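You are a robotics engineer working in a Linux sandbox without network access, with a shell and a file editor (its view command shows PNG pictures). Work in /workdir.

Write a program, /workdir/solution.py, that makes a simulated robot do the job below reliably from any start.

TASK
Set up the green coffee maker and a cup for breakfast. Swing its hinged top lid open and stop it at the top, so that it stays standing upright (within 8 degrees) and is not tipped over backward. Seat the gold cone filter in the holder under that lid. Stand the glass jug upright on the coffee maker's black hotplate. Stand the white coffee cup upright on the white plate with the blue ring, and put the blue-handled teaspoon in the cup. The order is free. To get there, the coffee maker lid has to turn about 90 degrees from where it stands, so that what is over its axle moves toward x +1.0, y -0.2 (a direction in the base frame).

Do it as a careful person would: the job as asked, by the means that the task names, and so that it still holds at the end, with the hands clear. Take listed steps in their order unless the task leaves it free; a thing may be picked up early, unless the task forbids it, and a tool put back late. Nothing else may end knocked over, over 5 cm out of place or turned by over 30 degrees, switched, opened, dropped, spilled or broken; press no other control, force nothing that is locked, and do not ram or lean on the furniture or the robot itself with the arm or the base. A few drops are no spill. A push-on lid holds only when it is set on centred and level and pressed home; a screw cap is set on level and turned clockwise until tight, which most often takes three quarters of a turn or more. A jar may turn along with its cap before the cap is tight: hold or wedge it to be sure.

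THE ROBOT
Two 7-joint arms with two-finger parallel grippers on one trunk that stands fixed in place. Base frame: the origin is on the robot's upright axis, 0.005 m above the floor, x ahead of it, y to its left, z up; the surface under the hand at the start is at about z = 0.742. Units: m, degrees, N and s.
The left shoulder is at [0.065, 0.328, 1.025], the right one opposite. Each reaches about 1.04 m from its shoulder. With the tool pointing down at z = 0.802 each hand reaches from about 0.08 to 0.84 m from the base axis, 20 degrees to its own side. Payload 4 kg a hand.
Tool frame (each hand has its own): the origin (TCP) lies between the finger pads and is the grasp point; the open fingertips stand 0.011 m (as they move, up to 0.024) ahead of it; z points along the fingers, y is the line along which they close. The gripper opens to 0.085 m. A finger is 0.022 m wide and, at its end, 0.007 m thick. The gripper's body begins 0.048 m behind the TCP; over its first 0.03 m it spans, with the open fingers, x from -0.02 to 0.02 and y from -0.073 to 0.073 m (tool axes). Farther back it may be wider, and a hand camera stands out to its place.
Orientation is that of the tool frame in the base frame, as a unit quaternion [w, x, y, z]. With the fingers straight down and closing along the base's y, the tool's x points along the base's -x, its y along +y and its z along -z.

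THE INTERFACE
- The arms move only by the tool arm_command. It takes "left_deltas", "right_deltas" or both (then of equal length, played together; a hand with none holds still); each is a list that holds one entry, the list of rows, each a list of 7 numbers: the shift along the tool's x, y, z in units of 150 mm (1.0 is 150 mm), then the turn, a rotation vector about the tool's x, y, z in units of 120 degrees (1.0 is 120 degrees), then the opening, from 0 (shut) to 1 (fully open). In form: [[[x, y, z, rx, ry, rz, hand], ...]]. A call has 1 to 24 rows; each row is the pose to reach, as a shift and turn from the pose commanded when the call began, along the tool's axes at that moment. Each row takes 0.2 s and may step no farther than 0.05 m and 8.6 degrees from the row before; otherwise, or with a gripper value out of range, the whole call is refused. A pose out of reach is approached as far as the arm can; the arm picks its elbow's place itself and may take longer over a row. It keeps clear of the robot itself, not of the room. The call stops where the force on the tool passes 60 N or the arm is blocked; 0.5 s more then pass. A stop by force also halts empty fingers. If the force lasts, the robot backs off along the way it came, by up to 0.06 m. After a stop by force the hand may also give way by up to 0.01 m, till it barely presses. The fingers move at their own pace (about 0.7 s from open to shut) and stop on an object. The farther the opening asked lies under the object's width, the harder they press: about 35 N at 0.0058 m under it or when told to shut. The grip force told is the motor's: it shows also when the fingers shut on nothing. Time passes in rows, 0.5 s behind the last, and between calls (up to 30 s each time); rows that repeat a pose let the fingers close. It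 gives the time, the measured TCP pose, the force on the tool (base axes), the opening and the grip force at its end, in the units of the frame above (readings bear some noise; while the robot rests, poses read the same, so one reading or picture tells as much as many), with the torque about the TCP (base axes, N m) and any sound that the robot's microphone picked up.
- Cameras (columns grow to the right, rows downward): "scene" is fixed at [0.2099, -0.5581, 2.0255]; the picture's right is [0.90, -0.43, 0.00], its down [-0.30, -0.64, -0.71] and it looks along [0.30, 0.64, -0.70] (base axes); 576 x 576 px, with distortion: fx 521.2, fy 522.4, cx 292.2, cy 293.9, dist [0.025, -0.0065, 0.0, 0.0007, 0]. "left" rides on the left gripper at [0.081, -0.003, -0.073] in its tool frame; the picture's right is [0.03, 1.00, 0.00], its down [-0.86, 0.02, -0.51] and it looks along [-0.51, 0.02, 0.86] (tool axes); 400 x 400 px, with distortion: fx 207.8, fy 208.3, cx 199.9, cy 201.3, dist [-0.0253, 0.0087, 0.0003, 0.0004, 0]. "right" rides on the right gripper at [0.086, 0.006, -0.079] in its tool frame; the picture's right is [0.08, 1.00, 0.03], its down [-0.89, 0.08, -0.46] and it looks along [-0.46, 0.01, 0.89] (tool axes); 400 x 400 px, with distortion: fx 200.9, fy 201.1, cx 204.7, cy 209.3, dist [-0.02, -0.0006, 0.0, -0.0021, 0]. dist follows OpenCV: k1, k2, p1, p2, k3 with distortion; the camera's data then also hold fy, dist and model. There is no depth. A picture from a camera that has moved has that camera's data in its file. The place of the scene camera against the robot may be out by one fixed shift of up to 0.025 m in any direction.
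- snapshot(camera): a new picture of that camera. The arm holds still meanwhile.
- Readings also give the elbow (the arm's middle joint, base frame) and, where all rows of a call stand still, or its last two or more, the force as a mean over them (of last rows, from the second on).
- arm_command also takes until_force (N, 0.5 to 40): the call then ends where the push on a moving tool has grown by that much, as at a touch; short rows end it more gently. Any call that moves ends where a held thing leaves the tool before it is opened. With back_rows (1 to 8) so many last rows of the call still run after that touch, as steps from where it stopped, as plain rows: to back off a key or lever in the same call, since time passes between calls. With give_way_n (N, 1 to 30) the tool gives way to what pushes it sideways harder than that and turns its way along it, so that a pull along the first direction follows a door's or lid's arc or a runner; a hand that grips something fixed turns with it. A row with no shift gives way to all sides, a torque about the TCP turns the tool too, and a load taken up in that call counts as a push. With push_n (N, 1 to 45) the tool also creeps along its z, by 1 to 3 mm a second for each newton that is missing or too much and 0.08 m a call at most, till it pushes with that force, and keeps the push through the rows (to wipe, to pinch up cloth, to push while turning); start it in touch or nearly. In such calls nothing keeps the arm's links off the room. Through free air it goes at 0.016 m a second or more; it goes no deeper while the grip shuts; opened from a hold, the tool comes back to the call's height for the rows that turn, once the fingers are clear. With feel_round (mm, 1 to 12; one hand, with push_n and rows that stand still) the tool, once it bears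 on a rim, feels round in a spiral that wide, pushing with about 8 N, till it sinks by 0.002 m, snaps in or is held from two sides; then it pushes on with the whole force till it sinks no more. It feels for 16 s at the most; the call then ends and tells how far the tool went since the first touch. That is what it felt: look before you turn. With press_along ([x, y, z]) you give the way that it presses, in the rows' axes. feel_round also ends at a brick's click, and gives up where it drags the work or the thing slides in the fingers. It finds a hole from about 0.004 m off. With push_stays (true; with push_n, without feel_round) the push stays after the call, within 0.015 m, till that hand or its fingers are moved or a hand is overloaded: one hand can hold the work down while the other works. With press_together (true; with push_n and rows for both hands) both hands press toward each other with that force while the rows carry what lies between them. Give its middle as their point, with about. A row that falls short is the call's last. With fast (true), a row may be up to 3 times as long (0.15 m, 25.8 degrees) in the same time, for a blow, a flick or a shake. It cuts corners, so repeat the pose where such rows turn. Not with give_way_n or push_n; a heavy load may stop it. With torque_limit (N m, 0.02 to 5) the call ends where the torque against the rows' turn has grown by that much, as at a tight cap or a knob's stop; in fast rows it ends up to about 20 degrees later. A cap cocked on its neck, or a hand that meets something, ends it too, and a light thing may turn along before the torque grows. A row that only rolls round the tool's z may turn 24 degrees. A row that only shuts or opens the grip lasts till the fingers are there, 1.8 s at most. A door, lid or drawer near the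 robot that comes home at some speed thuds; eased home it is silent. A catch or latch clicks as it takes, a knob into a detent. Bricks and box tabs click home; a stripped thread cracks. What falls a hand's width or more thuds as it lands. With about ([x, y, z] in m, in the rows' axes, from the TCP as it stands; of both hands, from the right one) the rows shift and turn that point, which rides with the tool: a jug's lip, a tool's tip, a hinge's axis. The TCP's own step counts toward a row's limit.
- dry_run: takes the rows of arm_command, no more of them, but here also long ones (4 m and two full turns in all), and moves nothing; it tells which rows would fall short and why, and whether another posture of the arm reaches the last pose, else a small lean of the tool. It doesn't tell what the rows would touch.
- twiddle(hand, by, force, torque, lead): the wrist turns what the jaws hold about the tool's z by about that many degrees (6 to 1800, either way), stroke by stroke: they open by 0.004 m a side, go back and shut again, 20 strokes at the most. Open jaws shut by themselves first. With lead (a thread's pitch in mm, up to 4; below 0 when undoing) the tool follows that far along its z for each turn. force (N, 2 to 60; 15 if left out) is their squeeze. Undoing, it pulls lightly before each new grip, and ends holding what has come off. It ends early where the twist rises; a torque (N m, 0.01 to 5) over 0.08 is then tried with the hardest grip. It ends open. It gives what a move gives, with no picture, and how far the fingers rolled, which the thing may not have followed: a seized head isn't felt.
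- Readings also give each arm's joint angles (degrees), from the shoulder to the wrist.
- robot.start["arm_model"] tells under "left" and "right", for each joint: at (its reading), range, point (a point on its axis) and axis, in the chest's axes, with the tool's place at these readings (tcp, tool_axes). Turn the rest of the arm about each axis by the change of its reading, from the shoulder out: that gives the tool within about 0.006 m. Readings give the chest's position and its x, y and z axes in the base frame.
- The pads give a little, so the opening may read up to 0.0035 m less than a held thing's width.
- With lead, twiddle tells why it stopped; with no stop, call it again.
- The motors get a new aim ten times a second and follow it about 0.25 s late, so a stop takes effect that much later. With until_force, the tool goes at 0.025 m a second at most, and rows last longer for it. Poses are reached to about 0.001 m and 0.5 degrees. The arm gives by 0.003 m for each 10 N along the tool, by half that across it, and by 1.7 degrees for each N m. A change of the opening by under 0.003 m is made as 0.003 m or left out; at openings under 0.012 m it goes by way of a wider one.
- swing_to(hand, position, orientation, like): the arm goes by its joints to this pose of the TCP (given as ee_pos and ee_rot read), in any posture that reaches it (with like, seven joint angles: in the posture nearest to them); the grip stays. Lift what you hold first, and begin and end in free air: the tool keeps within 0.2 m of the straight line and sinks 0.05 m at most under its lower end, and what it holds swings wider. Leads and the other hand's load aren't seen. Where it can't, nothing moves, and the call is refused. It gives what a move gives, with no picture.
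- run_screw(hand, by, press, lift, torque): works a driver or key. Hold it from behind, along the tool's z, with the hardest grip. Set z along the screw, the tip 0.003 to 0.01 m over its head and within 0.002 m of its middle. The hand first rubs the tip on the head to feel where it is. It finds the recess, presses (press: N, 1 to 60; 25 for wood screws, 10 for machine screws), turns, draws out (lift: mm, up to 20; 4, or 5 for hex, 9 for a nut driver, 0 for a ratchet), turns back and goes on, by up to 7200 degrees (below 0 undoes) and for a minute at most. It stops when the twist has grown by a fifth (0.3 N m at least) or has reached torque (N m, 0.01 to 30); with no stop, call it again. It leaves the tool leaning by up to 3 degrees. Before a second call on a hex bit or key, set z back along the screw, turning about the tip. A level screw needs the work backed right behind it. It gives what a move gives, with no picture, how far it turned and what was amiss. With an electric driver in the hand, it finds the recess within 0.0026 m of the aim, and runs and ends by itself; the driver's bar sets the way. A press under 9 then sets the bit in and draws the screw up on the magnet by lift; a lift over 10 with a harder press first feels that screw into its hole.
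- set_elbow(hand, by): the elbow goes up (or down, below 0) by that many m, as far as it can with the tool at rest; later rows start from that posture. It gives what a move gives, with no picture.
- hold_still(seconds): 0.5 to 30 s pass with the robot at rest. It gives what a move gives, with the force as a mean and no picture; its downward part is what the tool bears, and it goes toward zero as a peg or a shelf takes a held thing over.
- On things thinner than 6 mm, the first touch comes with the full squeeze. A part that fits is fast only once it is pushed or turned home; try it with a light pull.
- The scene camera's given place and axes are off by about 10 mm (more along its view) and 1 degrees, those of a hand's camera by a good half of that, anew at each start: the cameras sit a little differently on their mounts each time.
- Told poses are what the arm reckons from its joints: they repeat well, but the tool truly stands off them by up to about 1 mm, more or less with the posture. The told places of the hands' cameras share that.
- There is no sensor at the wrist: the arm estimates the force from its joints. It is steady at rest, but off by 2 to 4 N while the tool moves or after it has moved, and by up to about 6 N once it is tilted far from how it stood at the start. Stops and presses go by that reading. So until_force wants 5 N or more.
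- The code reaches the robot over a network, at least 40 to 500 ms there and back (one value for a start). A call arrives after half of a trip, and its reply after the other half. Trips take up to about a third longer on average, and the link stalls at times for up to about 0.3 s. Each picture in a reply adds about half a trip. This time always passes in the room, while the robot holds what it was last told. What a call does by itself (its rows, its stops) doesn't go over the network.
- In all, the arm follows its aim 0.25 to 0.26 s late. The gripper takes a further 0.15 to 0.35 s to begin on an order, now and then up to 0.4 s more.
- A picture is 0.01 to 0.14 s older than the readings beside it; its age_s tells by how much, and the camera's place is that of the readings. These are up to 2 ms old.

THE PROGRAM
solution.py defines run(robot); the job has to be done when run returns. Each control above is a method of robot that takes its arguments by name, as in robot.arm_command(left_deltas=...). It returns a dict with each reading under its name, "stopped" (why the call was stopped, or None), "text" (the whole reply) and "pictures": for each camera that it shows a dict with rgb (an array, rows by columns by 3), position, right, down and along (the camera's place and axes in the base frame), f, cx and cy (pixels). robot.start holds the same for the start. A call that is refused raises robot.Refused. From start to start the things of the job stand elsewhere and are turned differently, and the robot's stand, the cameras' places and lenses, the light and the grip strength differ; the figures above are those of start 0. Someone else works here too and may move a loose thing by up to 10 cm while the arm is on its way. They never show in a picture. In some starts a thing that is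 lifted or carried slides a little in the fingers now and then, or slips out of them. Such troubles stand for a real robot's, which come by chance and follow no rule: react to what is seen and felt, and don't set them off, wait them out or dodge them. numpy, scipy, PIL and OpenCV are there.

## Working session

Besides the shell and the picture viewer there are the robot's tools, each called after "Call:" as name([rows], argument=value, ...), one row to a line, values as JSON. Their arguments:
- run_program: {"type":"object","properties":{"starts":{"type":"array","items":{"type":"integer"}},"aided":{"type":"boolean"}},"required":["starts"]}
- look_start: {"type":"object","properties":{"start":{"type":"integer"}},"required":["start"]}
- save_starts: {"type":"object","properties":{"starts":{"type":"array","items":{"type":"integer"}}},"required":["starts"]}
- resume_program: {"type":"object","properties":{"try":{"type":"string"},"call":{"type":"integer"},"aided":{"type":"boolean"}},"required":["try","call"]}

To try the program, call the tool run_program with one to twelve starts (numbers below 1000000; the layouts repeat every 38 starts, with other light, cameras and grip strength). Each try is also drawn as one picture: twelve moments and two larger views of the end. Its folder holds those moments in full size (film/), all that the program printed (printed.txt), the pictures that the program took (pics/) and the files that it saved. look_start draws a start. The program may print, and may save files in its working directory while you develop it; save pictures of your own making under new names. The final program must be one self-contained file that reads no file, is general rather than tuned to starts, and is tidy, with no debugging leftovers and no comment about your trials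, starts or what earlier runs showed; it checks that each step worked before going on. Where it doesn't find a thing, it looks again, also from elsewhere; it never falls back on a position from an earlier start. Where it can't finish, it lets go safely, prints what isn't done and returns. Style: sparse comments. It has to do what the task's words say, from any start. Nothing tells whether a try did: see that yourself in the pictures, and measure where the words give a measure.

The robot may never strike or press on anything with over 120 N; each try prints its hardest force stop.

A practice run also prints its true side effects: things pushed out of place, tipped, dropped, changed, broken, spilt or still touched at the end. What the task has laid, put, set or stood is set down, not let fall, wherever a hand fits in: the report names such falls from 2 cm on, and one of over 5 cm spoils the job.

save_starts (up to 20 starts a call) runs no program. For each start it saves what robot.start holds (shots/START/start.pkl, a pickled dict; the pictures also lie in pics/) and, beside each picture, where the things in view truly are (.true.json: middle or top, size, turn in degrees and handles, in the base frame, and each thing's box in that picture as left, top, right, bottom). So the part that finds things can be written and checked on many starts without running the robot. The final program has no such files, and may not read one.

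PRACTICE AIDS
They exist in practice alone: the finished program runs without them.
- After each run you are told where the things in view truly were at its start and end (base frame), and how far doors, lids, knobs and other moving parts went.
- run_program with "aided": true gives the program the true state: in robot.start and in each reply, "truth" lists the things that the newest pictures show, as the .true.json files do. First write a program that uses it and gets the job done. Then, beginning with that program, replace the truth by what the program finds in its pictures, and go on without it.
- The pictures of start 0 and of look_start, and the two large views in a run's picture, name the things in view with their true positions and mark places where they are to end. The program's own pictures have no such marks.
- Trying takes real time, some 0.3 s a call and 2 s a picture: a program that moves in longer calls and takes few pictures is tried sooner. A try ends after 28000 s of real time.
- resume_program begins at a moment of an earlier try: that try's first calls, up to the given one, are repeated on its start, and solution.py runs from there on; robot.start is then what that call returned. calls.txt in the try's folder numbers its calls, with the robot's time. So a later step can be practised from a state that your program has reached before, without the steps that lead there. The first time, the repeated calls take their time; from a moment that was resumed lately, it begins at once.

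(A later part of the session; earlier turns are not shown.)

Call:
run_program(starts=[99,100,101,102,103,104,105,106,107,108], aided=true)

```text
start 99: the program ran to its end; ended at 308 s after 204 calls; force stops 0; side effects: none; picture: runs/020_start99/film.png
truly, at the start (base frame, m): coffee maker lid middle [0.652, 0.155, 1.205], turned to -0.0 degrees (shut 0.0, open 100.0); coffee filter middle [0.427, -0.106, 0.946], turned -101.0 degrees; coffee jug middle [0.395, 0.257, 0.961], turned -13.0 degrees; coffee maker hotplate top [0.603, 0.153, 0.922], turned -89.0 degrees; coffee cup middle [0.636, -0.007, 0.92], turned -11.0 degrees; side plate middle [0.377, 0.082, 0.903], turned 20.0 degrees; teaspoon middle [0.59, -0.093, 0.896], turned -2.0 degrees; coffee cup1 top [0.622, -0.004, 0.896], turned -11.0 degrees; hob plus key middle [0.323, 0.449, 0.864], slid to -0.0 (shut 0.0, open 0.002); hob minus key middle [0.318, 0.499, 0.864], slid to -0.0 (shut 0.0, open 0.002); coffee maker switch middle [0.524, 0.1, 0.907], turned to -10.0 degrees (shut -10.0, open 10.0); small front ring key middle [0.31, 0.588, 0.864], slid to -0.0 (shut 0.0, open 0.002); coffee maker middle [0.652, 0.154, 1.044], turned -89.0 degrees; oven temperature dial middle [0.252, 0.479, 0.76], turned to 0.0 degrees (shut 0.0, open 300.0); large back ring key middle [0.305, 0.65, 0.864], slid to -0.0 (shut 0.0, open 0.002); tap spout middle [0.775, -0.442, 0.984], turned to 0.0 degrees (shut -20.0, open 75.0)
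truly, at the end (base frame, m): coffee maker lid middle [0.784, 0.157, 1.335], turned to 89.6 degrees (shut 0.0, open 100.0); coffee filter middle [0.602, 0.154, 1.138], turned -104.0 degrees; coffee jug middle [0.588, 0.174, 0.991], turned 122.0 degrees; coffee maker hotplate top [0.603, 0.153, 0.922], turned -89.0 degrees; coffee cup middle [0.389, 0.079, 0.929], turned -11.0 degrees; side plate middle [0.377, 0.082, 0.903], turned 20.0 degrees; teaspoon middle [0.347, 0.096, 0.96], turned -29.0 degrees; coffee cup1 top [0.374, 0.082, 0.905], turned -11.0 degrees; hob plus key middle [0.323, 0.449, 0.864], slid to -0.0 (shut 0.0, open 0.002); hob minus key middle [0.318, 0.499, 0.864], slid to -0.0 (shut 0.0, open 0.002); small front ring key middle [0.31, 0.588, 0.864], slid to -0.0 (shut 0.0, open 0.002)
truly, parts that move: coffee maker lid turns from 0 (shut) to 100 (open) degrees: -0 at the start, -0 to 89.6 on the way, 89.6 at the end; hob plus key slides from 0 (shut) to 2 (open) mm: -0 at the start, -0 to -0 on the way, -0 at the end; hob minus key slides from 0 (shut) to 2 (open) mm: -0 at the start, -0 to -0 on the way, -0 at the end; coffee maker switch turns from -10 (shut) to 10 (open) degrees: -10 at the start, -10 to -10 on the way, -10 at the end; small front ring key slides from 0 (shut) to 2 (open) mm: -0 at the start, -0 to -0 on the way, -0 at the end; oven temperature dial turns from 0 (shut) to 300 (open) degrees: 0 at the start, 0 to 0 on the way, 0 at the end; large back ring key slides from 0 (shut) to 2 (open) mm: -0 at the start, -0 to -0 on the way, -0 at the end; tap spout turns from -20 (shut) to 75 (open) degrees: 0 at the start, 0 to 0 on the way, 0 at the end
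137 ROWS right True [ 46. -14.   4. 117. -17. -18.  36.] [ 47.   4. -10. 122. -31. -60.  44.]
164 ROWS right False [ 22.  37. -56.  62. -51. -52.  88.] [ 22.  13. -23.  77. -43. -11.  80.]
308 All done.

start 100: the program ran to its end; ended at 447 s after 257 calls; force stops 0; side effects: none; picture: runs/020_start100/film.png
truly, at the start (base frame, m): coffee maker lid middle [0.693, 0.053, 1.21], turned to -0.0 degrees (shut 0.0, open 100.0); coffee filter middle [0.402, -0.192, 0.951], turned 173.0 degrees; coffee jug middle [0.415, 0.189, 0.966], turned 26.0 degrees; coffee maker hotplate top [0.644, 0.057, 0.927], turned -96.0 degrees; coffee cup middle [0.615, -0.104, 0.926], turned -47.0 degrees; side plate middle [0.441, -0.006, 0.908], turned -90.0 degrees; teaspoon middle [0.712, -0.121, 0.901], turned -59.0 degrees; coffee cup1 top [0.605, -0.094, 0.901], turned -47.0 degrees; hob plus key middle [0.4, 0.384, 0.869], slid to -0.0 (shut 0.0, open 0.002); hob minus key middle [0.402, 0.434, 0.869], slid to -0.0 (shut 0.0, open 0.002); small front ring key middle [0.404, 0.523, 0.869], slid to -0.0 (shut 0.0, open 0.002); large back ring key middle [0.405, 0.585, 0.869], slid to -0.0 (shut 0.0, open 0.002); oven temperature dial middle [0.334, 0.422, 0.765], turned to 0.0 degrees (shut 0.0, open 300.0); small back ring key middle [0.407, 0.647, 0.869], slid to -0.0 (shut 0.0, open 0.002); coffee maker switch middle [0.559, 0.013, 0.912], turned to -10.0 degrees (shut -10.0, open 10.0)
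truly, at the end (base frame, m): coffee maker lid middle [0.825, 0.04, 1.341], turned to 89.8 degrees (shut 0.0, open 100.0); coffee filter middle [0.642, 0.058, 1.143], turned 165.0 degrees; coffee jug middle [0.631, 0.083, 0.997], turned 114.0 degrees; coffee maker hotplate top [0.644, 0.057, 0.927], turned -96.0 degrees; coffee cup middle [0.451, -0.017, 0.935], turned -48.0 degrees; side plate middle [0.441, -0.006, 0.908], turned -90.0 degrees; teaspoon middle [0.433, 0.024, 0.966], turned -65.0 degrees; coffee cup1 top [0.441, -0.006, 0.91], turned -48.0 degrees; hob minus key middle [0.402, 0.434, 0.869], slid to -0.0 (shut 0.0, open 0.002)
truly, parts that move: coffee maker lid turns from 0 (shut) to 100 (open) degrees: -0 at the start, -0 to 89.8 on the way, 89.8 at the end; hob plus key slides from 0 (shut) to 2 (open) mm: -0 at the start, -0 to -0 on the way, -0 at the end; hob minus key slides from 0 (shut) to 2 (open) mm: -0 at the start, -0 to -0 on the way, -0 at the end; small front ring key slides from 0 (shut) to 2 (open) mm: -0 at the start, -0 to -0 on the way, -0 at the end; large back ring key slides from 0 (shut) to 2 (open) mm: -0 at the start, -0 to -0 on the way, -0 at the end; oven temperature dial turns from 0 (shut) to 300 (open) degrees: 0 at the start, 0 to 0 on the way, 0 at the end; small back ring key slides from 0 (shut) to 2 (open) mm: -0 at the start, -0 to -0 on the way, -0 at the end; coffee maker switch turns from -10 (shut) to 10 (open) degrees: -10 at the start, -10 to -10 on the way, -10 at the end
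147 ROWS right False [ 49. -50.  37. 107.   4.  65.  30.] [ 46. -31.  15. 109. -13.  26.  34.]
182 ROWS right False [ 16.  29. -42.  68. -56. -46.  80.] [ 18.   8. -14.  81. -46.  -6.  75.]
251 ROWS left False [ -65.   46. -144.   99. -130.  -86.  155.] [ -94.   65. -167.  108. -136.  -86.  157.]
383 spoon: it has slipped out of the fingers
446 All done.

start 101: the program ran to its end; ended at 441 s after 277 calls; force stops 0; side effects: none; picture: runs/020_start101/film.png
truly, at the start (base frame, m): coffee maker lid middle [0.662, 0.203, 1.21], turned to -0.0 degrees (shut 0.0, open 100.0); coffee filter middle [0.472, -0.063, 0.951], turned -9.0 degrees; filter holder top [0.609, 0.201, 1.089], turned -88.0 degrees; coffee jug middle [0.388, 0.3, 0.967], turned -154.0 degrees; coffee maker hotplate top [0.613, 0.201, 0.927], turned -88.0 degrees; coffee cup middle [0.612, 0.019, 0.926], turned 12.0 degrees; side plate middle [0.412, 0.132, 0.908], turned -70.0 degrees; teaspoon middle [0.693, -0.061, 0.901], turned 172.0 degrees; coffee cup1 top [0.597, 0.016, 0.901], turned 12.0 degrees; hob plus key middle [0.327, 0.492, 0.869], slid to -0.0 (shut 0.0, open 0.002); coffee maker switch middle [0.536, 0.146, 0.913], turned to -10.0 degrees (shut -10.0, open 10.0); hob minus key middle [0.322, 0.541, 0.869], slid to -0.0 (shut 0.0, open 0.002); coffee maker middle [0.662, 0.203, 1.049], turned -88.0 degrees; small front ring key middle [0.312, 0.63, 0.869], slid to -0.0 (shut 0.0, open 0.002); oven temperature dial middle [0.256, 0.52, 0.765], turned to 0.0 degrees (shut 0.0, open 300.0); utensil drawer middle [0.54, 0.138, 0.769], slid to 0.0 (shut 0.0, open 0.384)
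truly, at the end (base frame, m): coffee maker lid middle [0.794, 0.209, 1.341], turned to 89.4 degrees (shut 0.0, open 100.0); coffee filter middle [0.618, 0.202, 1.143], turned -15.0 degrees; coffee jug middle [0.593, 0.218, 0.997], turned 138.0 degrees; coffee maker hotplate top [0.613, 0.201, 0.927], turned -88.0 degrees; coffee cup middle [0.426, 0.133, 0.935], turned 6.0 degrees; side plate middle [0.412, 0.132, 0.908], turned -70.0 degrees; teaspoon middle [0.443, 0.128, 0.967], turned 170.0 degrees; coffee cup1 top [0.411, 0.132, 0.91], turned 6.0 degrees; hob plus key middle [0.327, 0.492, 0.869], slid to -0.0 (shut 0.0, open 0.002); hob minus key middle [0.322, 0.541, 0.869], slid to -0.0 (shut 0.0, open 0.002)
truly, parts that move: coffee maker lid turns from 0 (shut) to 100 (open) degrees: -0 at the start, -0 to 89.4 on the way, 89.4 at the end; hob plus key slides from 0 (shut) to 2 (open) mm: -0 at the start, -0 to -0 on the way, -0 at the end; coffee maker switch turns from -10 (shut) to 10 (open) degrees: -10 at the start, -10 to -10 on the way, -10 at the end; hob minus key slides from 0 (shut) to 2 (open) mm: -0 at the start, -0 to -0 on the way, -0 at the end; small front ring key slides from 0 (shut) to 2 (open) mm: -0 at the start, -0 to -0 on the way, -0 at the end; oven temperature dial turns from 0 (shut) to 300 (open) degrees: 0 at the start, 0 to 0 on the way, 0 at the end; utensil drawer slides from 0 (shut) to 384 (open) mm: 0 at the start, 0 to 0 on the way, 0 at the end; large back ring key slides from 0 (shut) to 2 (open) mm: -0 at the start, -0 to -0 on the way, -0 at the end
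220 ROWS right False [ -4.  -6.  11. 108.  90. -88. -55.] [  6.   7. -14. 111.  43. -88. -20.]
223 ROWS right False [ 14.   7.  -6. 111.  43. -89. -21.] [ 19.  21. -36. 113.  -2. -87.  16.]
253 ROWS right False [ 20.  39. -57.  58. -52. -37.  89.] [ 20.  14. -23.  74. -43.  -1.  81.]
343 cup: it has slipped out of the fingers
440 All done.

start 102: the program ran to its end; ended at 316 s after 183 calls; force stops 0; side effects: none; picture: runs/020_start102/film.png
truly, at the start (base frame, m): coffee maker lid middle [0.7, 0.093, 1.206], turned to -0.0 degrees (shut 0.0, open 100.0); coffee filter middle [0.485, -0.171, 0.947], turned 100.0 degrees; filter holder top [0.647, 0.094, 1.085], turned -91.0 degrees; coffee jug middle [0.449, 0.243, 0.963], turned 99.0 degrees; coffee maker hotplate top [0.651, 0.094, 0.923], turned -91.0 degrees; coffee cup middle [0.652, -0.057, 0.92], turned -161.0 degrees; side plate middle [0.438, 0.019, 0.904], turned -69.0 degrees; teaspoon middle [0.725, -0.17, 0.897], turned 176.0 degrees; coffee cup1 top [0.664, -0.053, 0.897], turned -161.0 degrees; hob plus key middle [0.385, 0.402, 0.865], slid to -0.0 (shut 0.0, open 0.002); hob minus key middle [0.383, 0.452, 0.865], slid to -0.0 (shut 0.0, open 0.002); small front ring key middle [0.379, 0.541, 0.865], slid to -0.0 (shut 0.0, open 0.002); large back ring key middle [0.376, 0.603, 0.865], slid to -0.0 (shut 0.0, open 0.002); oven temperature dial middle [0.316, 0.435, 0.761], turned to 0.0 degrees (shut 0.0, open 300.0); coffee maker switch middle [0.57, 0.044, 0.909], turned to -10.0 degrees (shut -10.0, open 10.0); small back ring key middle [0.373, 0.665, 0.865], slid to -0.0 (shut 0.0, open 0.002)
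truly, at the end (base frame, m): coffee maker lid middle [0.832, 0.089, 1.337], turned to 89.4 degrees (shut 0.0, open 100.0); coffee filter middle [0.651, 0.103, 1.14], turned 54.0 degrees; coffee jug middle [0.639, 0.114, 0.993], turned 119.0 degrees; coffee maker hotplate top [0.651, 0.094, 0.923], turned -91.0 degrees; coffee cup middle [0.426, 0.015, 0.929], turned -161.0 degrees; side plate middle [0.438, 0.019, 0.904], turned -69.0 degrees; teaspoon middle [0.467, 0.021, 0.958], turned -179.0 degrees; coffee cup1 top [0.439, 0.019, 0.905], turned -161.0 degrees; hob plus key middle [0.385, 0.402, 0.865], slid to -0.0 (shut 0.0, open 0.002); hob minus key middle [0.383, 0.452, 0.865], slid to -0.0 (shut 0.0, open 0.002); small front ring key middle [0.379, 0.541, 0.865], slid to -0.0 (shut 0.0, open 0.002)
truly, parts that move: coffee maker lid turns from 0 (shut) to 100 (open) degrees: -0 at the start, -0 to 89.4 on the way, 89.4 at the end; hob plus key slides from 0 (shut) to 2 (open) mm: -0 at the start, -0 to -0 on the way, -0 at the end; hob minus key slides from 0 (shut) to 2 (open) mm: -0 at the start, -0 to -0 on the way, -0 at the end; small front ring key slides from 0 (shut) to 2 (open) mm: -0 at the start, -0 to -0 on the way, -0 at the end; large back ring key slides from 0 (shut) to 2 (open) mm: -0 at the start, -0 to -0 on the way, -0 at the end; oven temperature dial turns from 0 (shut) to 300 (open) degrees: 0 at the start, 0 to 0 on the way, 0 at the end; coffee maker switch turns from -10 (shut) to 10 (open) degrees: -10 at the start, -10 to -10 on the way, -10 at the end; small back ring key slides from 0 (shut) to 2 (open) mm: -0 at the start, -0 to -0 on the way, -0 at the end
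140 ROWS right False [ 18.  33. -46.  63. -55. -43.  83.] [ 19.  11. -16.  77. -45.  -5.  77.]
159 filter: the filter has been moved
315 All done.

start 103: the program ran to its end; ended at 311 s after 177 calls; force stops 0; side effects: none; picture: runs/020_start103/film.png
truly, at the start (base frame, m): coffee maker lid middle [0.68, 0.09, 1.205], turned to -0.0 degrees (shut 0.0, open 100.0); coffee filter middle [0.413, -0.124, 0.945], turned -107.0 degrees; coffee jug middle [0.454, 0.258, 0.961], turned 101.0 degrees; coffee maker hotplate top [0.632, 0.098, 0.921], turned -100.0 degrees; coffee cup middle [0.709, -0.062, 0.919], turned 90.0 degrees; side plate middle [0.402, 0.062, 0.902], turned -85.0 degrees; teaspoon middle [0.612, -0.178, 0.895], turned 176.0 degrees; coffee cup1 top [0.709, -0.075, 0.895], turned 90.0 degrees; hob plus key middle [0.416, 0.444, 0.863], slid to -0.0 (shut 0.0, open 0.002); hob minus key middle [0.421, 0.494, 0.863], slid to -0.0 (shut 0.0, open 0.002); small front ring key middle [0.431, 0.582, 0.863], slid to -0.0 (shut 0.0, open 0.002); tap spout middle [0.682, -0.519, 0.984], turned to 0.0 degrees (shut -20.0, open 75.0); coffee maker switch middle [0.544, 0.061, 0.907], turned to -10.0 degrees (shut -10.0, open 10.0); oven temperature dial middle [0.353, 0.487, 0.759], turned to 0.0 degrees (shut 0.0, open 300.0); large back ring key middle [0.438, 0.644, 0.863], slid to -0.0 (shut 0.0, open 0.002); washing-up liquid cap middle [0.756, -0.167, 1.073], turned -51.0 degrees
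truly, at the end (base frame, m): coffee maker lid middle [0.81, 0.066, 1.335], turned to 89.8 degrees (shut 0.0, open 100.0); coffee filter middle [0.63, 0.1, 1.137], turned -105.0 degrees; coffee jug middle [0.618, 0.118, 0.991], turned 125.0 degrees; coffee maker hotplate top [0.632, 0.098, 0.921], turned -100.0 degrees; coffee cup middle [0.402, 0.075, 0.927], turned 90.0 degrees; side plate middle [0.402, 0.062, 0.902], turned -85.0 degrees; teaspoon middle [0.432, 0.062, 0.957], turned 180.0 degrees; coffee cup1 top [0.402, 0.062, 0.904], turned 90.0 degrees; hob plus key middle [0.416, 0.444, 0.863], slid to -0.0 (shut 0.0, open 0.002); hob minus key middle [0.421, 0.494, 0.863], slid to -0.0 (shut 0.0, open 0.002)
truly, parts that move: coffee maker lid turns from 0 (shut) to 100 (open) degrees: -0 at the start, -0 to 89.8 on the way, 89.8 at the end; hob plus key slides from 0 (shut) to 2 (open) mm: -0 at the start, -0 to -0 on the way, -0 at the end; hob minus key slides from 0 (shut) to 2 (open) mm: -0 at the start, -0 to -0 on the way, -0 at the end; small front ring key slides from 0 (shut) to 2 (open) mm: -0 at the start, -0 to -0 on the way, -0 at the end; tap spout turns from -20 (shut) to 75 (open) degrees: 0 at the start, 0 to 0 on the way, 0 at the end; coffee maker switch turns from -10 (shut) to 10 (open) degrees: -10 at the start, -10 to -10 on the way, -10 at the end; oven temperature dial turns from 0 (shut) to 300 (open) degrees: 0 at the start, 0 to 0 on the way, 0 at the end; large back ring key slides from 0 (shut) to 2 (open) mm: -0 at the start, -0 to -0 on the way, -0 at the end
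146 ROWS right False [ 24.  34. -45.  62. -56. -58.  87.] [ 19.  13. -16.  77. -49. -13.  83.]
310 All done.

start 104: the program ran to its end; ended at 416 s after 239 calls; force stops 0; side effects: none; picture: runs/020_start104/film.png
truly, at the start (base frame, m): coffee maker lid middle [0.664, 0.071, 1.214], turned to -0.0 degrees (shut 0.0, open 100.0); coffee filter middle [0.405, -0.162, 0.954], turned 15.0 degrees; coffee jug middle [0.437, 0.235, 0.97], turned -3.0 degrees; coffee maker hotplate top [0.616, 0.079, 0.93], turned -100.0 degrees; coffee cup middle [0.555, -0.097, 0.928], turned 7.0 degrees; side plate middle [0.402, 0.027, 0.911], turned -87.0 degrees; teaspoon middle [0.713, -0.15, 0.904], turned -102.0 degrees; coffee cup1 top [0.541, -0.099, 0.904], turned 7.0 degrees; hob plus key middle [0.396, 0.422, 0.873], slid to -0.0 (shut 0.0, open 0.002); hob minus key middle [0.4, 0.472, 0.873], slid to -0.0 (shut 0.0, open 0.002); small front ring key middle [0.409, 0.561, 0.873], slid to -0.0 (shut 0.0, open 0.002); oven temperature dial middle [0.332, 0.465, 0.768], turned to 0.0 degrees (shut 0.0, open 300.0); large back ring key middle [0.415, 0.622, 0.873], slid to -0.0 (shut 0.0, open 0.002); tap spout middle [0.674, -0.538, 0.993], turned to 0.0 degrees (shut -20.0, open 75.0); coffee maker switch middle [0.528, 0.041, 0.916], turned to -10.0 degrees (shut -10.0, open 10.0); coffee maker middle [0.664, 0.071, 1.053], turned -100.0 degrees
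truly, at the end (base frame, m): coffee maker lid middle [0.794, 0.049, 1.344], turned to 89.6 degrees (shut 0.0, open 100.0); coffee filter middle [0.613, 0.081, 1.146], turned 135.0 degrees; coffee jug middle [0.6, 0.1, 1.0], turned 126.0 degrees; coffee maker hotplate top [0.616, 0.079, 0.93], turned -100.0 degrees; coffee cup middle [0.413, 0.028, 0.937], turned 8.0 degrees; side plate middle [0.402, 0.027, 0.911], turned -87.0 degrees; teaspoon middle [0.4, 0.054, 0.966], turned -89.0 degrees; coffee cup1 top [0.399, 0.026, 0.913], turned 8.0 degrees; hob plus key middle [0.396, 0.422, 0.873], slid to -0.0 (shut 0.0, open 0.002); hob minus key middle [0.4, 0.472, 0.873], slid to -0.0 (shut 0.0, open 0.002)
truly, parts that move: coffee maker lid turns from 0 (shut) to 100 (open) degrees: -0 at the start, -0 to 89.6 on the way, 89.6 at the end; hob plus key slides from 0 (shut) to 2 (open) mm: -0 at the start, -0 to -0 on the way, -0 at the end; hob minus key slides from 0 (shut) to 2 (open) mm: -0 at the start, -0 to -0 on the way, -0 at the end; small front ring key slides from 0 (shut) to 2 (open) mm: -0 at the start, -0 to -0 on the way, -0 at the end; oven temperature dial turns from 0 (shut) to 300 (open) degrees: 0 at the start, 0 to 0 on the way, 0 at the end; large back ring key slides from 0 (shut) to 2 (open) mm: -0 at the start, -0 to -0 on the way, -0 at the end; tap spout turns from -20 (shut) to 75 (open) degrees: 0 at the start, 0 to 0 on the way, 0 at the end; coffee maker switch turns from -10 (shut) to 10 (open) degrees: -10 at the start, -10 to -10 on the way, -10 at the end
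188 ROWS right False [ 20.  30. -47.  67. -57. -57.  85.] [ 20.   9. -17.  80. -47. -14.  78.]
415 All done.

start 105: the program ran to its end; ended at 328 s after 193 calls; force stops 0; side effects: none; picture: runs/020_start105/film.png
truly, at the start (base frame, m): coffee maker lid middle [0.672, 0.044, 1.214], turned to -0.0 degrees (shut 0.0, open 100.0); coffee filter middle [0.406, -0.192, 0.955], turned -17.0 degrees; coffee jug middle [0.439, 0.218, 0.97], turned 104.0 degrees; coffee maker hotplate top [0.623, 0.051, 0.931], turned -99.0 degrees; coffee cup middle [0.592, -0.115, 0.929], turned 173.0 degrees; side plate middle [0.414, -0.011, 0.912], turned -110.0 degrees; teaspoon middle [0.553, -0.175, 0.905], turned 156.0 degrees; hob plus key middle [0.397, 0.39, 0.873], slid to -0.0 (shut 0.0, open 0.002); hob minus key middle [0.401, 0.44, 0.873], slid to -0.0 (shut 0.0, open 0.002); small front ring key middle [0.409, 0.529, 0.873], slid to -0.0 (shut 0.0, open 0.002); large back ring key middle [0.414, 0.591, 0.873], slid to -0.0 (shut 0.0, open 0.002); oven temperature dial middle [0.333, 0.432, 0.769], turned to 0.0 degrees (shut 0.0, open 300.0); washing-up liquid cap middle [0.753, -0.239, 1.083], turned -119.0 degrees; small back ring key middle [0.419, 0.653, 0.873], slid to -0.0 (shut 0.0, open 0.002); tap spout middle [0.692, -0.565, 0.993], turned to 0.0 degrees (shut -20.0, open 75.0); coffee maker switch middle [0.536, 0.011, 0.916], turned to -10.0 degrees (shut -10.0, open 10.0)
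truly, at the end (base frame, m): coffee maker lid middle [0.802, 0.024, 1.344], turned to 89.5 degrees (shut 0.0, open 100.0); coffee filter middle [0.621, 0.052, 1.147], turned -15.0 degrees; coffee jug middle [0.614, 0.074, 1.0], turned 112.0 degrees; coffee maker hotplate top [0.623, 0.051, 0.931], turned -99.0 degrees; coffee cup middle [0.4, -0.01, 0.938], turned 173.0 degrees; side plate middle [0.414, -0.011, 0.912], turned -110.0 degrees; teaspoon middle [0.441, -0.027, 0.968], turned 157.0 degrees; coffee cup1 top [0.414, -0.012, 0.913], turned 173.0 degrees; hob plus key middle [0.397, 0.39, 0.873], slid to -0.0 (shut 0.0, open 0.002); hob minus key middle [0.401, 0.44, 0.873], slid to -0.0 (shut 0.0, open 0.002)
truly, parts that move: coffee maker lid turns from 0 (shut) to 100 (open) degrees: -0 at the start, -0 to 89.5 on the way, 89.5 at the end; hob plus key slides from 0 (shut) to 2 (open) mm: -0 at the start, -0 to -0 on the way, -0 at the end; hob minus key slides from 0 (shut) to 2 (open) mm: -0 at the start, -0 to -0 on the way, -0 at the end; small front ring key slides from 0 (shut) to 2 (open) mm: -0 at the start, -0 to -0 on the way, -0 at the end; large back ring key slides from 0 (shut) to 2 (open) mm: -0 at the start, -0 to -0 on the way, -0 at the end; oven temperature dial turns from 0 (shut) to 300 (open) degrees: 0 at the start, 0 to 0 on the way, 0 at the end; small back ring key slides from 0 (shut) to 2 (open) mm: -0 at the start, -0 to -0 on the way, -0 at the end; tap spout turns from -20 (shut) to 75 (open) degrees: 0 at the start, 0 to 0 on the way, 0 at the end
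133 ROWS right False [ 36.  22. -11.  71. -68. -41.  74.] [ 31.   3.   7.  83. -54.  -3.  71.]
157 filter: the filter has been moved
165 ROWS left False [ 24.   5. -26.  89. -88. -20.  68.] [ 21. -18.   6.  99. -56.  26.  63.]
169 ROWS left False [  88.  -30.   35.   99. -123.  -27.  148.] [ 52. -35.  36. 104. -72.  22. 102.]
171 ROWS left False [  86.  -50.   30.  104. -111.  -19.  158.] [ 59. -35.  27. 111. -85.  14. 126.]
227 ROWS left False [ -16.   20.  -76.   75. -130.  -66.  136.] [ -6.   0. -39.  87. -94. -20. 109.]
229 ROWS left False [-27.   1. -61.  86. -93. -21. 109.] [  5. -20.  -1.  98. -58.  26.  83.]
328 All done.

start 106: the program ran to its end; ended at 379 s after 203 calls; force stops 0; side effects: none; picture: runs/020_start106/film.png
truly, at the start (base frame, m): coffee maker lid middle [0.671, 0.205, 1.215], turned to -0.0 degrees (shut 0.0, open 100.0); coffee filter middle [0.525, -0.055, 0.955], turned 83.0 degrees; coffee jug middle [0.409, 0.317, 0.971], turned -153.0 degrees; coffee maker hotplate top [0.622, 0.204, 0.931], turned -88.0 degrees; coffee cup middle [0.7, 0.03, 0.93], turned -50.0 degrees; side plate middle [0.425, 0.149, 0.913], turned -103.0 degrees; teaspoon middle [0.719, -0.064, 0.906], turned 14.0 degrees; coffee cup1 top [0.691, 0.041, 0.906], turned -50.0 degrees; hob plus key middle [0.338, 0.496, 0.873], slid to -0.0 (shut 0.0, open 0.002); coffee maker switch middle [0.543, 0.149, 0.917], turned to -10.0 degrees (shut -10.0, open 10.0); hob minus key middle [0.332, 0.546, 0.873], slid to -0.0 (shut 0.0, open 0.002); coffee maker middle [0.671, 0.205, 1.054], turned -88.0 degrees; small front ring key middle [0.323, 0.634, 0.873], slid to -0.0 (shut 0.0, open 0.002); oven temperature dial middle [0.267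, 0.525, 0.769], turned to 0.0 degrees (shut 0.0, open 300.0); utensil drawer middle [0.548, 0.141, 0.774], slid to 0.0 (shut 0.0, open 0.384); large back ring key middle [0.317, 0.696, 0.873], slid to -0.0 (shut 0.0, open 0.002)
truly, at the end (base frame, m): coffee maker lid middle [0.803, 0.21, 1.345], turned to 89.5 degrees (shut 0.0, open 100.0); coffee filter middle [0.62, 0.204, 1.147], turned 45.0 degrees; coffee jug middle [0.602, 0.191, 1.001], turned -147.0 degrees; coffee maker hotplate top [0.622, 0.204, 0.931], turned -88.0 degrees; coffee cup middle [0.434, 0.139, 0.939], turned -50.0 degrees; side plate middle [0.425, 0.149, 0.913], turned -103.0 degrees; teaspoon middle [0.408, 0.124, 0.971], turned 61.0 degrees; coffee cup1 top [0.424, 0.15, 0.914], turned -50.0 degrees; hob plus key middle [0.338, 0.496, 0.873], slid to -0.0 (shut 0.0, open 0.002); hob minus key middle [0.332, 0.546, 0.873], slid to -0.0 (shut 0.0, open 0.002)
truly, parts that move: coffee maker lid turns from 0 (shut) to 100 (open) degrees: -0 at the start, -0 to 89.5 on the way, 89.5 at the end; hob plus key slides from 0 (shut) to 2 (open) mm: -0 at the start, -0 to -0 on the way, -0 at the end; coffee maker switch turns from -10 (shut) to 10 (open) degrees: -10 at the start, -10 to -10 on the way, -10 at the end; hob minus key slides from 0 (shut) to 2 (open) mm: -0 at the start, -0 to -0 on the way, -0 at the end; small front ring key slides from 0 (shut) to 2 (open) mm: -0 at the start, -0 to -0 on the way, -0 at the end; oven temperature dial turns from 0 (shut) to 300 (open) degrees: 0 at the start, 0 to 0 on the way, 0 at the end; utensil drawer slides from 0 (shut) to 384 (open) mm: 0 at the start, 0 to 0 on the way, 0 at the end; large back ring key slides from 0 (shut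) to 2 (open) mm: -0 at the start, -0 to -0 on the way, -0 at the end
138 ROWS right True [ 24.  -5.  -4. 115. -35. -19.  61.] [ 31.   9. -24. 119. -41. -65.  61.]
167 ROWS right False [ 23.  37. -47.  55. -56. -32.  87.] [ 22.  13. -17.  72. -46.   3.  80.]
317 spoon: it has slipped out of the fingers
377 All done.

start 107: the program ran to its end; ended at 368 s after 219 calls; force stops 0; side effects: none; picture: runs/020_start107/film.png
truly, at the start (base frame, m): coffee maker lid middle [0.666, 0.142, 1.212], turned to -0.0 degrees (shut 0.0, open 100.0); coffee filter middle [0.38, -0.104, 0.952], turned 174.0 degrees; filter holder top [0.613, 0.145, 1.09], turned -93.0 degrees; coffee jug middle [0.437, 0.257, 0.968], turned -13.0 degrees; coffee maker hotplate top [0.617, 0.144, 0.928], turned -93.0 degrees; coffee cup middle [0.636, -0.038, 0.925], turned 107.0 degrees; side plate middle [0.392, 0.08, 0.908], turned -111.0 degrees; teaspoon middle [0.671, -0.144, 0.902], turned -8.0 degrees; coffee cup1 top [0.64, -0.05, 0.902], turned 107.0 degrees; hob plus key middle [0.358, 0.459, 0.87], slid to -0.0 (shut 0.0, open 0.002); hob minus key middle [0.356, 0.509, 0.87], slid to -0.0 (shut 0.0, open 0.002); coffee maker switch middle [0.535, 0.096, 0.914], turned to -10.0 degrees (shut -10.0, open 10.0); small front ring key middle [0.354, 0.598, 0.87], slid to -0.0 (shut 0.0, open 0.002); coffee maker middle [0.666, 0.142, 1.051], turned -93.0 degrees; oven temperature dial middle [0.289, 0.493, 0.766], turned to 0.0 degrees (shut 0.0, open 300.0); large back ring key middle [0.353, 0.66, 0.87], slid to -0.0 (shut 0.0, open 0.002)
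truly, at the end (base frame, m): coffee maker lid middle [0.798, 0.136, 1.342], turned to 89.7 degrees (shut 0.0, open 100.0); coffee filter middle [0.616, 0.144, 1.144], turned -180.0 degrees; coffee jug middle [0.601, 0.163, 0.998], turned 133.0 degrees; coffee maker hotplate top [0.617, 0.144, 0.928], turned -93.0 degrees; coffee cup middle [0.389, 0.093, 0.933], turned 107.0 degrees; side plate middle [0.392, 0.08, 0.908], turned -111.0 degrees; teaspoon middle [0.37, 0.095, 0.961], turned -30.0 degrees; coffee cup1 top [0.393, 0.08, 0.91], turned 107.0 degrees; hob plus key middle [0.358, 0.459, 0.87], slid to -0.0 (shut 0.0, open 0.002); hob minus key middle [0.356, 0.509, 0.87], slid to -0.0 (shut 0.0, open 0.002)
truly, parts that move: coffee maker lid turns from 0 (shut) to 100 (open) degrees: -0 at the start, -0 to 89.7 on the way, 89.7 at the end; hob plus key slides from 0 (shut) to 2 (open) mm: -0 at the start, -0 to -0 on the way, -0 at the end; hob minus key slides from 0 (shut) to 2 (open) mm: -0 at the start, -0 to -0 on the way, -0 at the end; coffee maker switch turns from -10 (shut) to 10 (open) degrees: -10 at the start, -10 to -10 on the way, -10 at the end; small front ring key slides from 0 (shut) to 2 (open) mm: -0 at the start, -0 to -0 on the way, -0 at the end; oven temperature dial turns from 0 (shut) to 300 (open) degrees: 0 at the start, 0 to 0 on the way, 0 at the end; large back ring key slides from 0 (shut) to 2 (open) mm: -0 at the start, -0 to -0 on the way, -0 at the end; tap spout turns from -20 (shut) to 75 (open) degrees: 0 at the start, 0 to 0 on the way, 0 at the end
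69 jug: the jug has been moved
205 ROWS right False [ 26.  36. -48.  58. -55. -53.  89.] [ 24.  13. -18.  74. -45. -11.  81.]
264 ROWS left False [ -23.   13.  -70.   80. -135.  -66.  129.] [-10.  -5. -35.  89. -97. -20. 105.]
266 ROWS left False [ -32.   -6.  -53.   89. -105.  -16.  110.] [  3. -22.   1.  99. -60.  26.  81.]
367 All done.

start 108: the program ran to its end; ended at 2138 s after 1160 calls; force stops 0; side effects: none; picture: runs/020_start108/film.png
truly, at the start (base frame, m): coffee maker lid middle [0.693, 0.096, 1.214], turned to -0.0 degrees (shut 0.0, open 100.0); coffee filter middle [0.465, -0.146, 0.954], turned -91.0 degrees; coffee jug middle [0.451, 0.221, 0.97], turned -111.0 degrees; coffee maker hotplate top [0.644, 0.098, 0.93], turned -93.0 degrees; coffee cup middle [0.73, -0.063, 0.929], turned 85.0 degrees; side plate middle [0.443, 0.024, 0.911], turned -79.0 degrees; teaspoon middle [0.616, -0.087, 0.904], turned -47.0 degrees; coffee cup1 top [0.729, -0.077, 0.904], turned 85.0 degrees; hob plus key middle [0.384, 0.412, 0.872], slid to -0.0 (shut 0.0, open 0.002); hob minus key middle [0.383, 0.462, 0.872], slid to -0.0 (shut 0.0, open 0.002); small front ring key middle [0.38, 0.551, 0.872], slid to -0.0 (shut 0.0, open 0.002); large back ring key middle [0.379, 0.613, 0.872], slid to -0.0 (shut 0.0, open 0.002); oven temperature dial middle [0.315, 0.446, 0.768], turned to 0.0 degrees (shut 0.0, open 300.0); coffee maker switch middle [0.562, 0.05, 0.916], turned to -10.0 degrees (shut -10.0, open 10.0); small back ring key middle [0.377, 0.675, 0.872], slid to -0.0 (shut 0.0, open 0.002); coffee maker middle [0.693, 0.096, 1.053], turned -93.0 degrees
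truly, at the end (base frame, m): coffee maker lid middle [0.825, 0.09, 1.344], turned to 89.7 degrees (shut 0.0, open 100.0); coffee filter middle [0.643, 0.098, 1.146], turned -120.0 degrees; coffee jug middle [0.632, 0.12, 1.0], turned 118.0 degrees; coffee maker hotplate top [0.644, 0.098, 0.93], turned -93.0 degrees; coffee cup middle [0.439, 0.04, 0.938], turned 86.0 degrees; side plate middle [0.443, 0.024, 0.911], turned -79.0 degrees; teaspoon middle [0.418, 0.046, 0.968], turned -45.0 degrees; coffee cup1 top [0.438, 0.026, 0.913], turned 86.0 degrees; hob plus key middle [0.384, 0.412, 0.872], slid to -0.0 (shut 0.0, open 0.002)
truly, parts that move: coffee maker lid turns from 0 (shut) to 100 (open) degrees: -0 at the start, -0 to 89.7 on the way, 89.7 at the end; hob plus key slides from 0 (shut) to 2 (open) mm: -0 at the start, -0 to -0 on the way, -0 at the end; hob minus key slides from 0 (shut) to 2 (open) mm: -0 at the start, -0 to -0 on the way, -0 at the end; small front ring key slides from 0 (shut) to 2 (open) mm: -0 at the start, -0 to -0 on the way, -0 at the end; large back ring key slides from 0 (shut) to 2 (open) mm: -0 at the start, -0 to -0 on the way, -0 at the end; oven temperature dial turns from 0 (shut) to 300 (open) degrees: 0 at the start, 0 to 0 on the way, 0 at the end; coffee maker switch turns from -10 (shut) to 10 (open) degrees: -10 at the start, -10 to -10 on the way, -10 at the end; small back ring key slides from 0 (shut) to 2 (open) mm: -0 at the start, -0 to -0 on the way, -0 at the end
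80 jug: the filter has been moved
149 jug: the filter has been moved
218 jug: the cup has been moved
288 jug: the filter has been moved
358 jug: the filter has been moved
420 ROWS right False [  5. -10.  16. 109.  89. -86. -60.] [ 14.   4.  -7. 111.  40. -88. -24.]
422 ROWS right False [ 21.   4.   0. 111.  39. -89. -24.] [ 25.  17. -29. 113. -10. -90.  13.]
451 ROWS right False [ 20.  33. -44.  62. -57. -46.  85.] [ 20.  10. -15.  77. -47.  -6.  78.]
508 filter: the maker has been moved
567 filter: the maker has been moved
628 filter: the maker has been moved
688 filter: the maker has been moved
747 filter: the maker has been moved
808 cup: the filter has been moved
869 cup: the filter has been moved
930 cup: the filter has been moved
991 cup: the filter has been moved
1052 cup: the filter has been moved
1114 jug: the filter has been moved
1182 jug: the filter has been moved
1246 jug: the filter has been moved
1318 jug: the filter has been moved
1386 jug: the filter has been moved
1448 filter: the maker has been moved
1629 cup: it is no longer as it was
1711 cup: the spoon has been moved
2137 All done.
```

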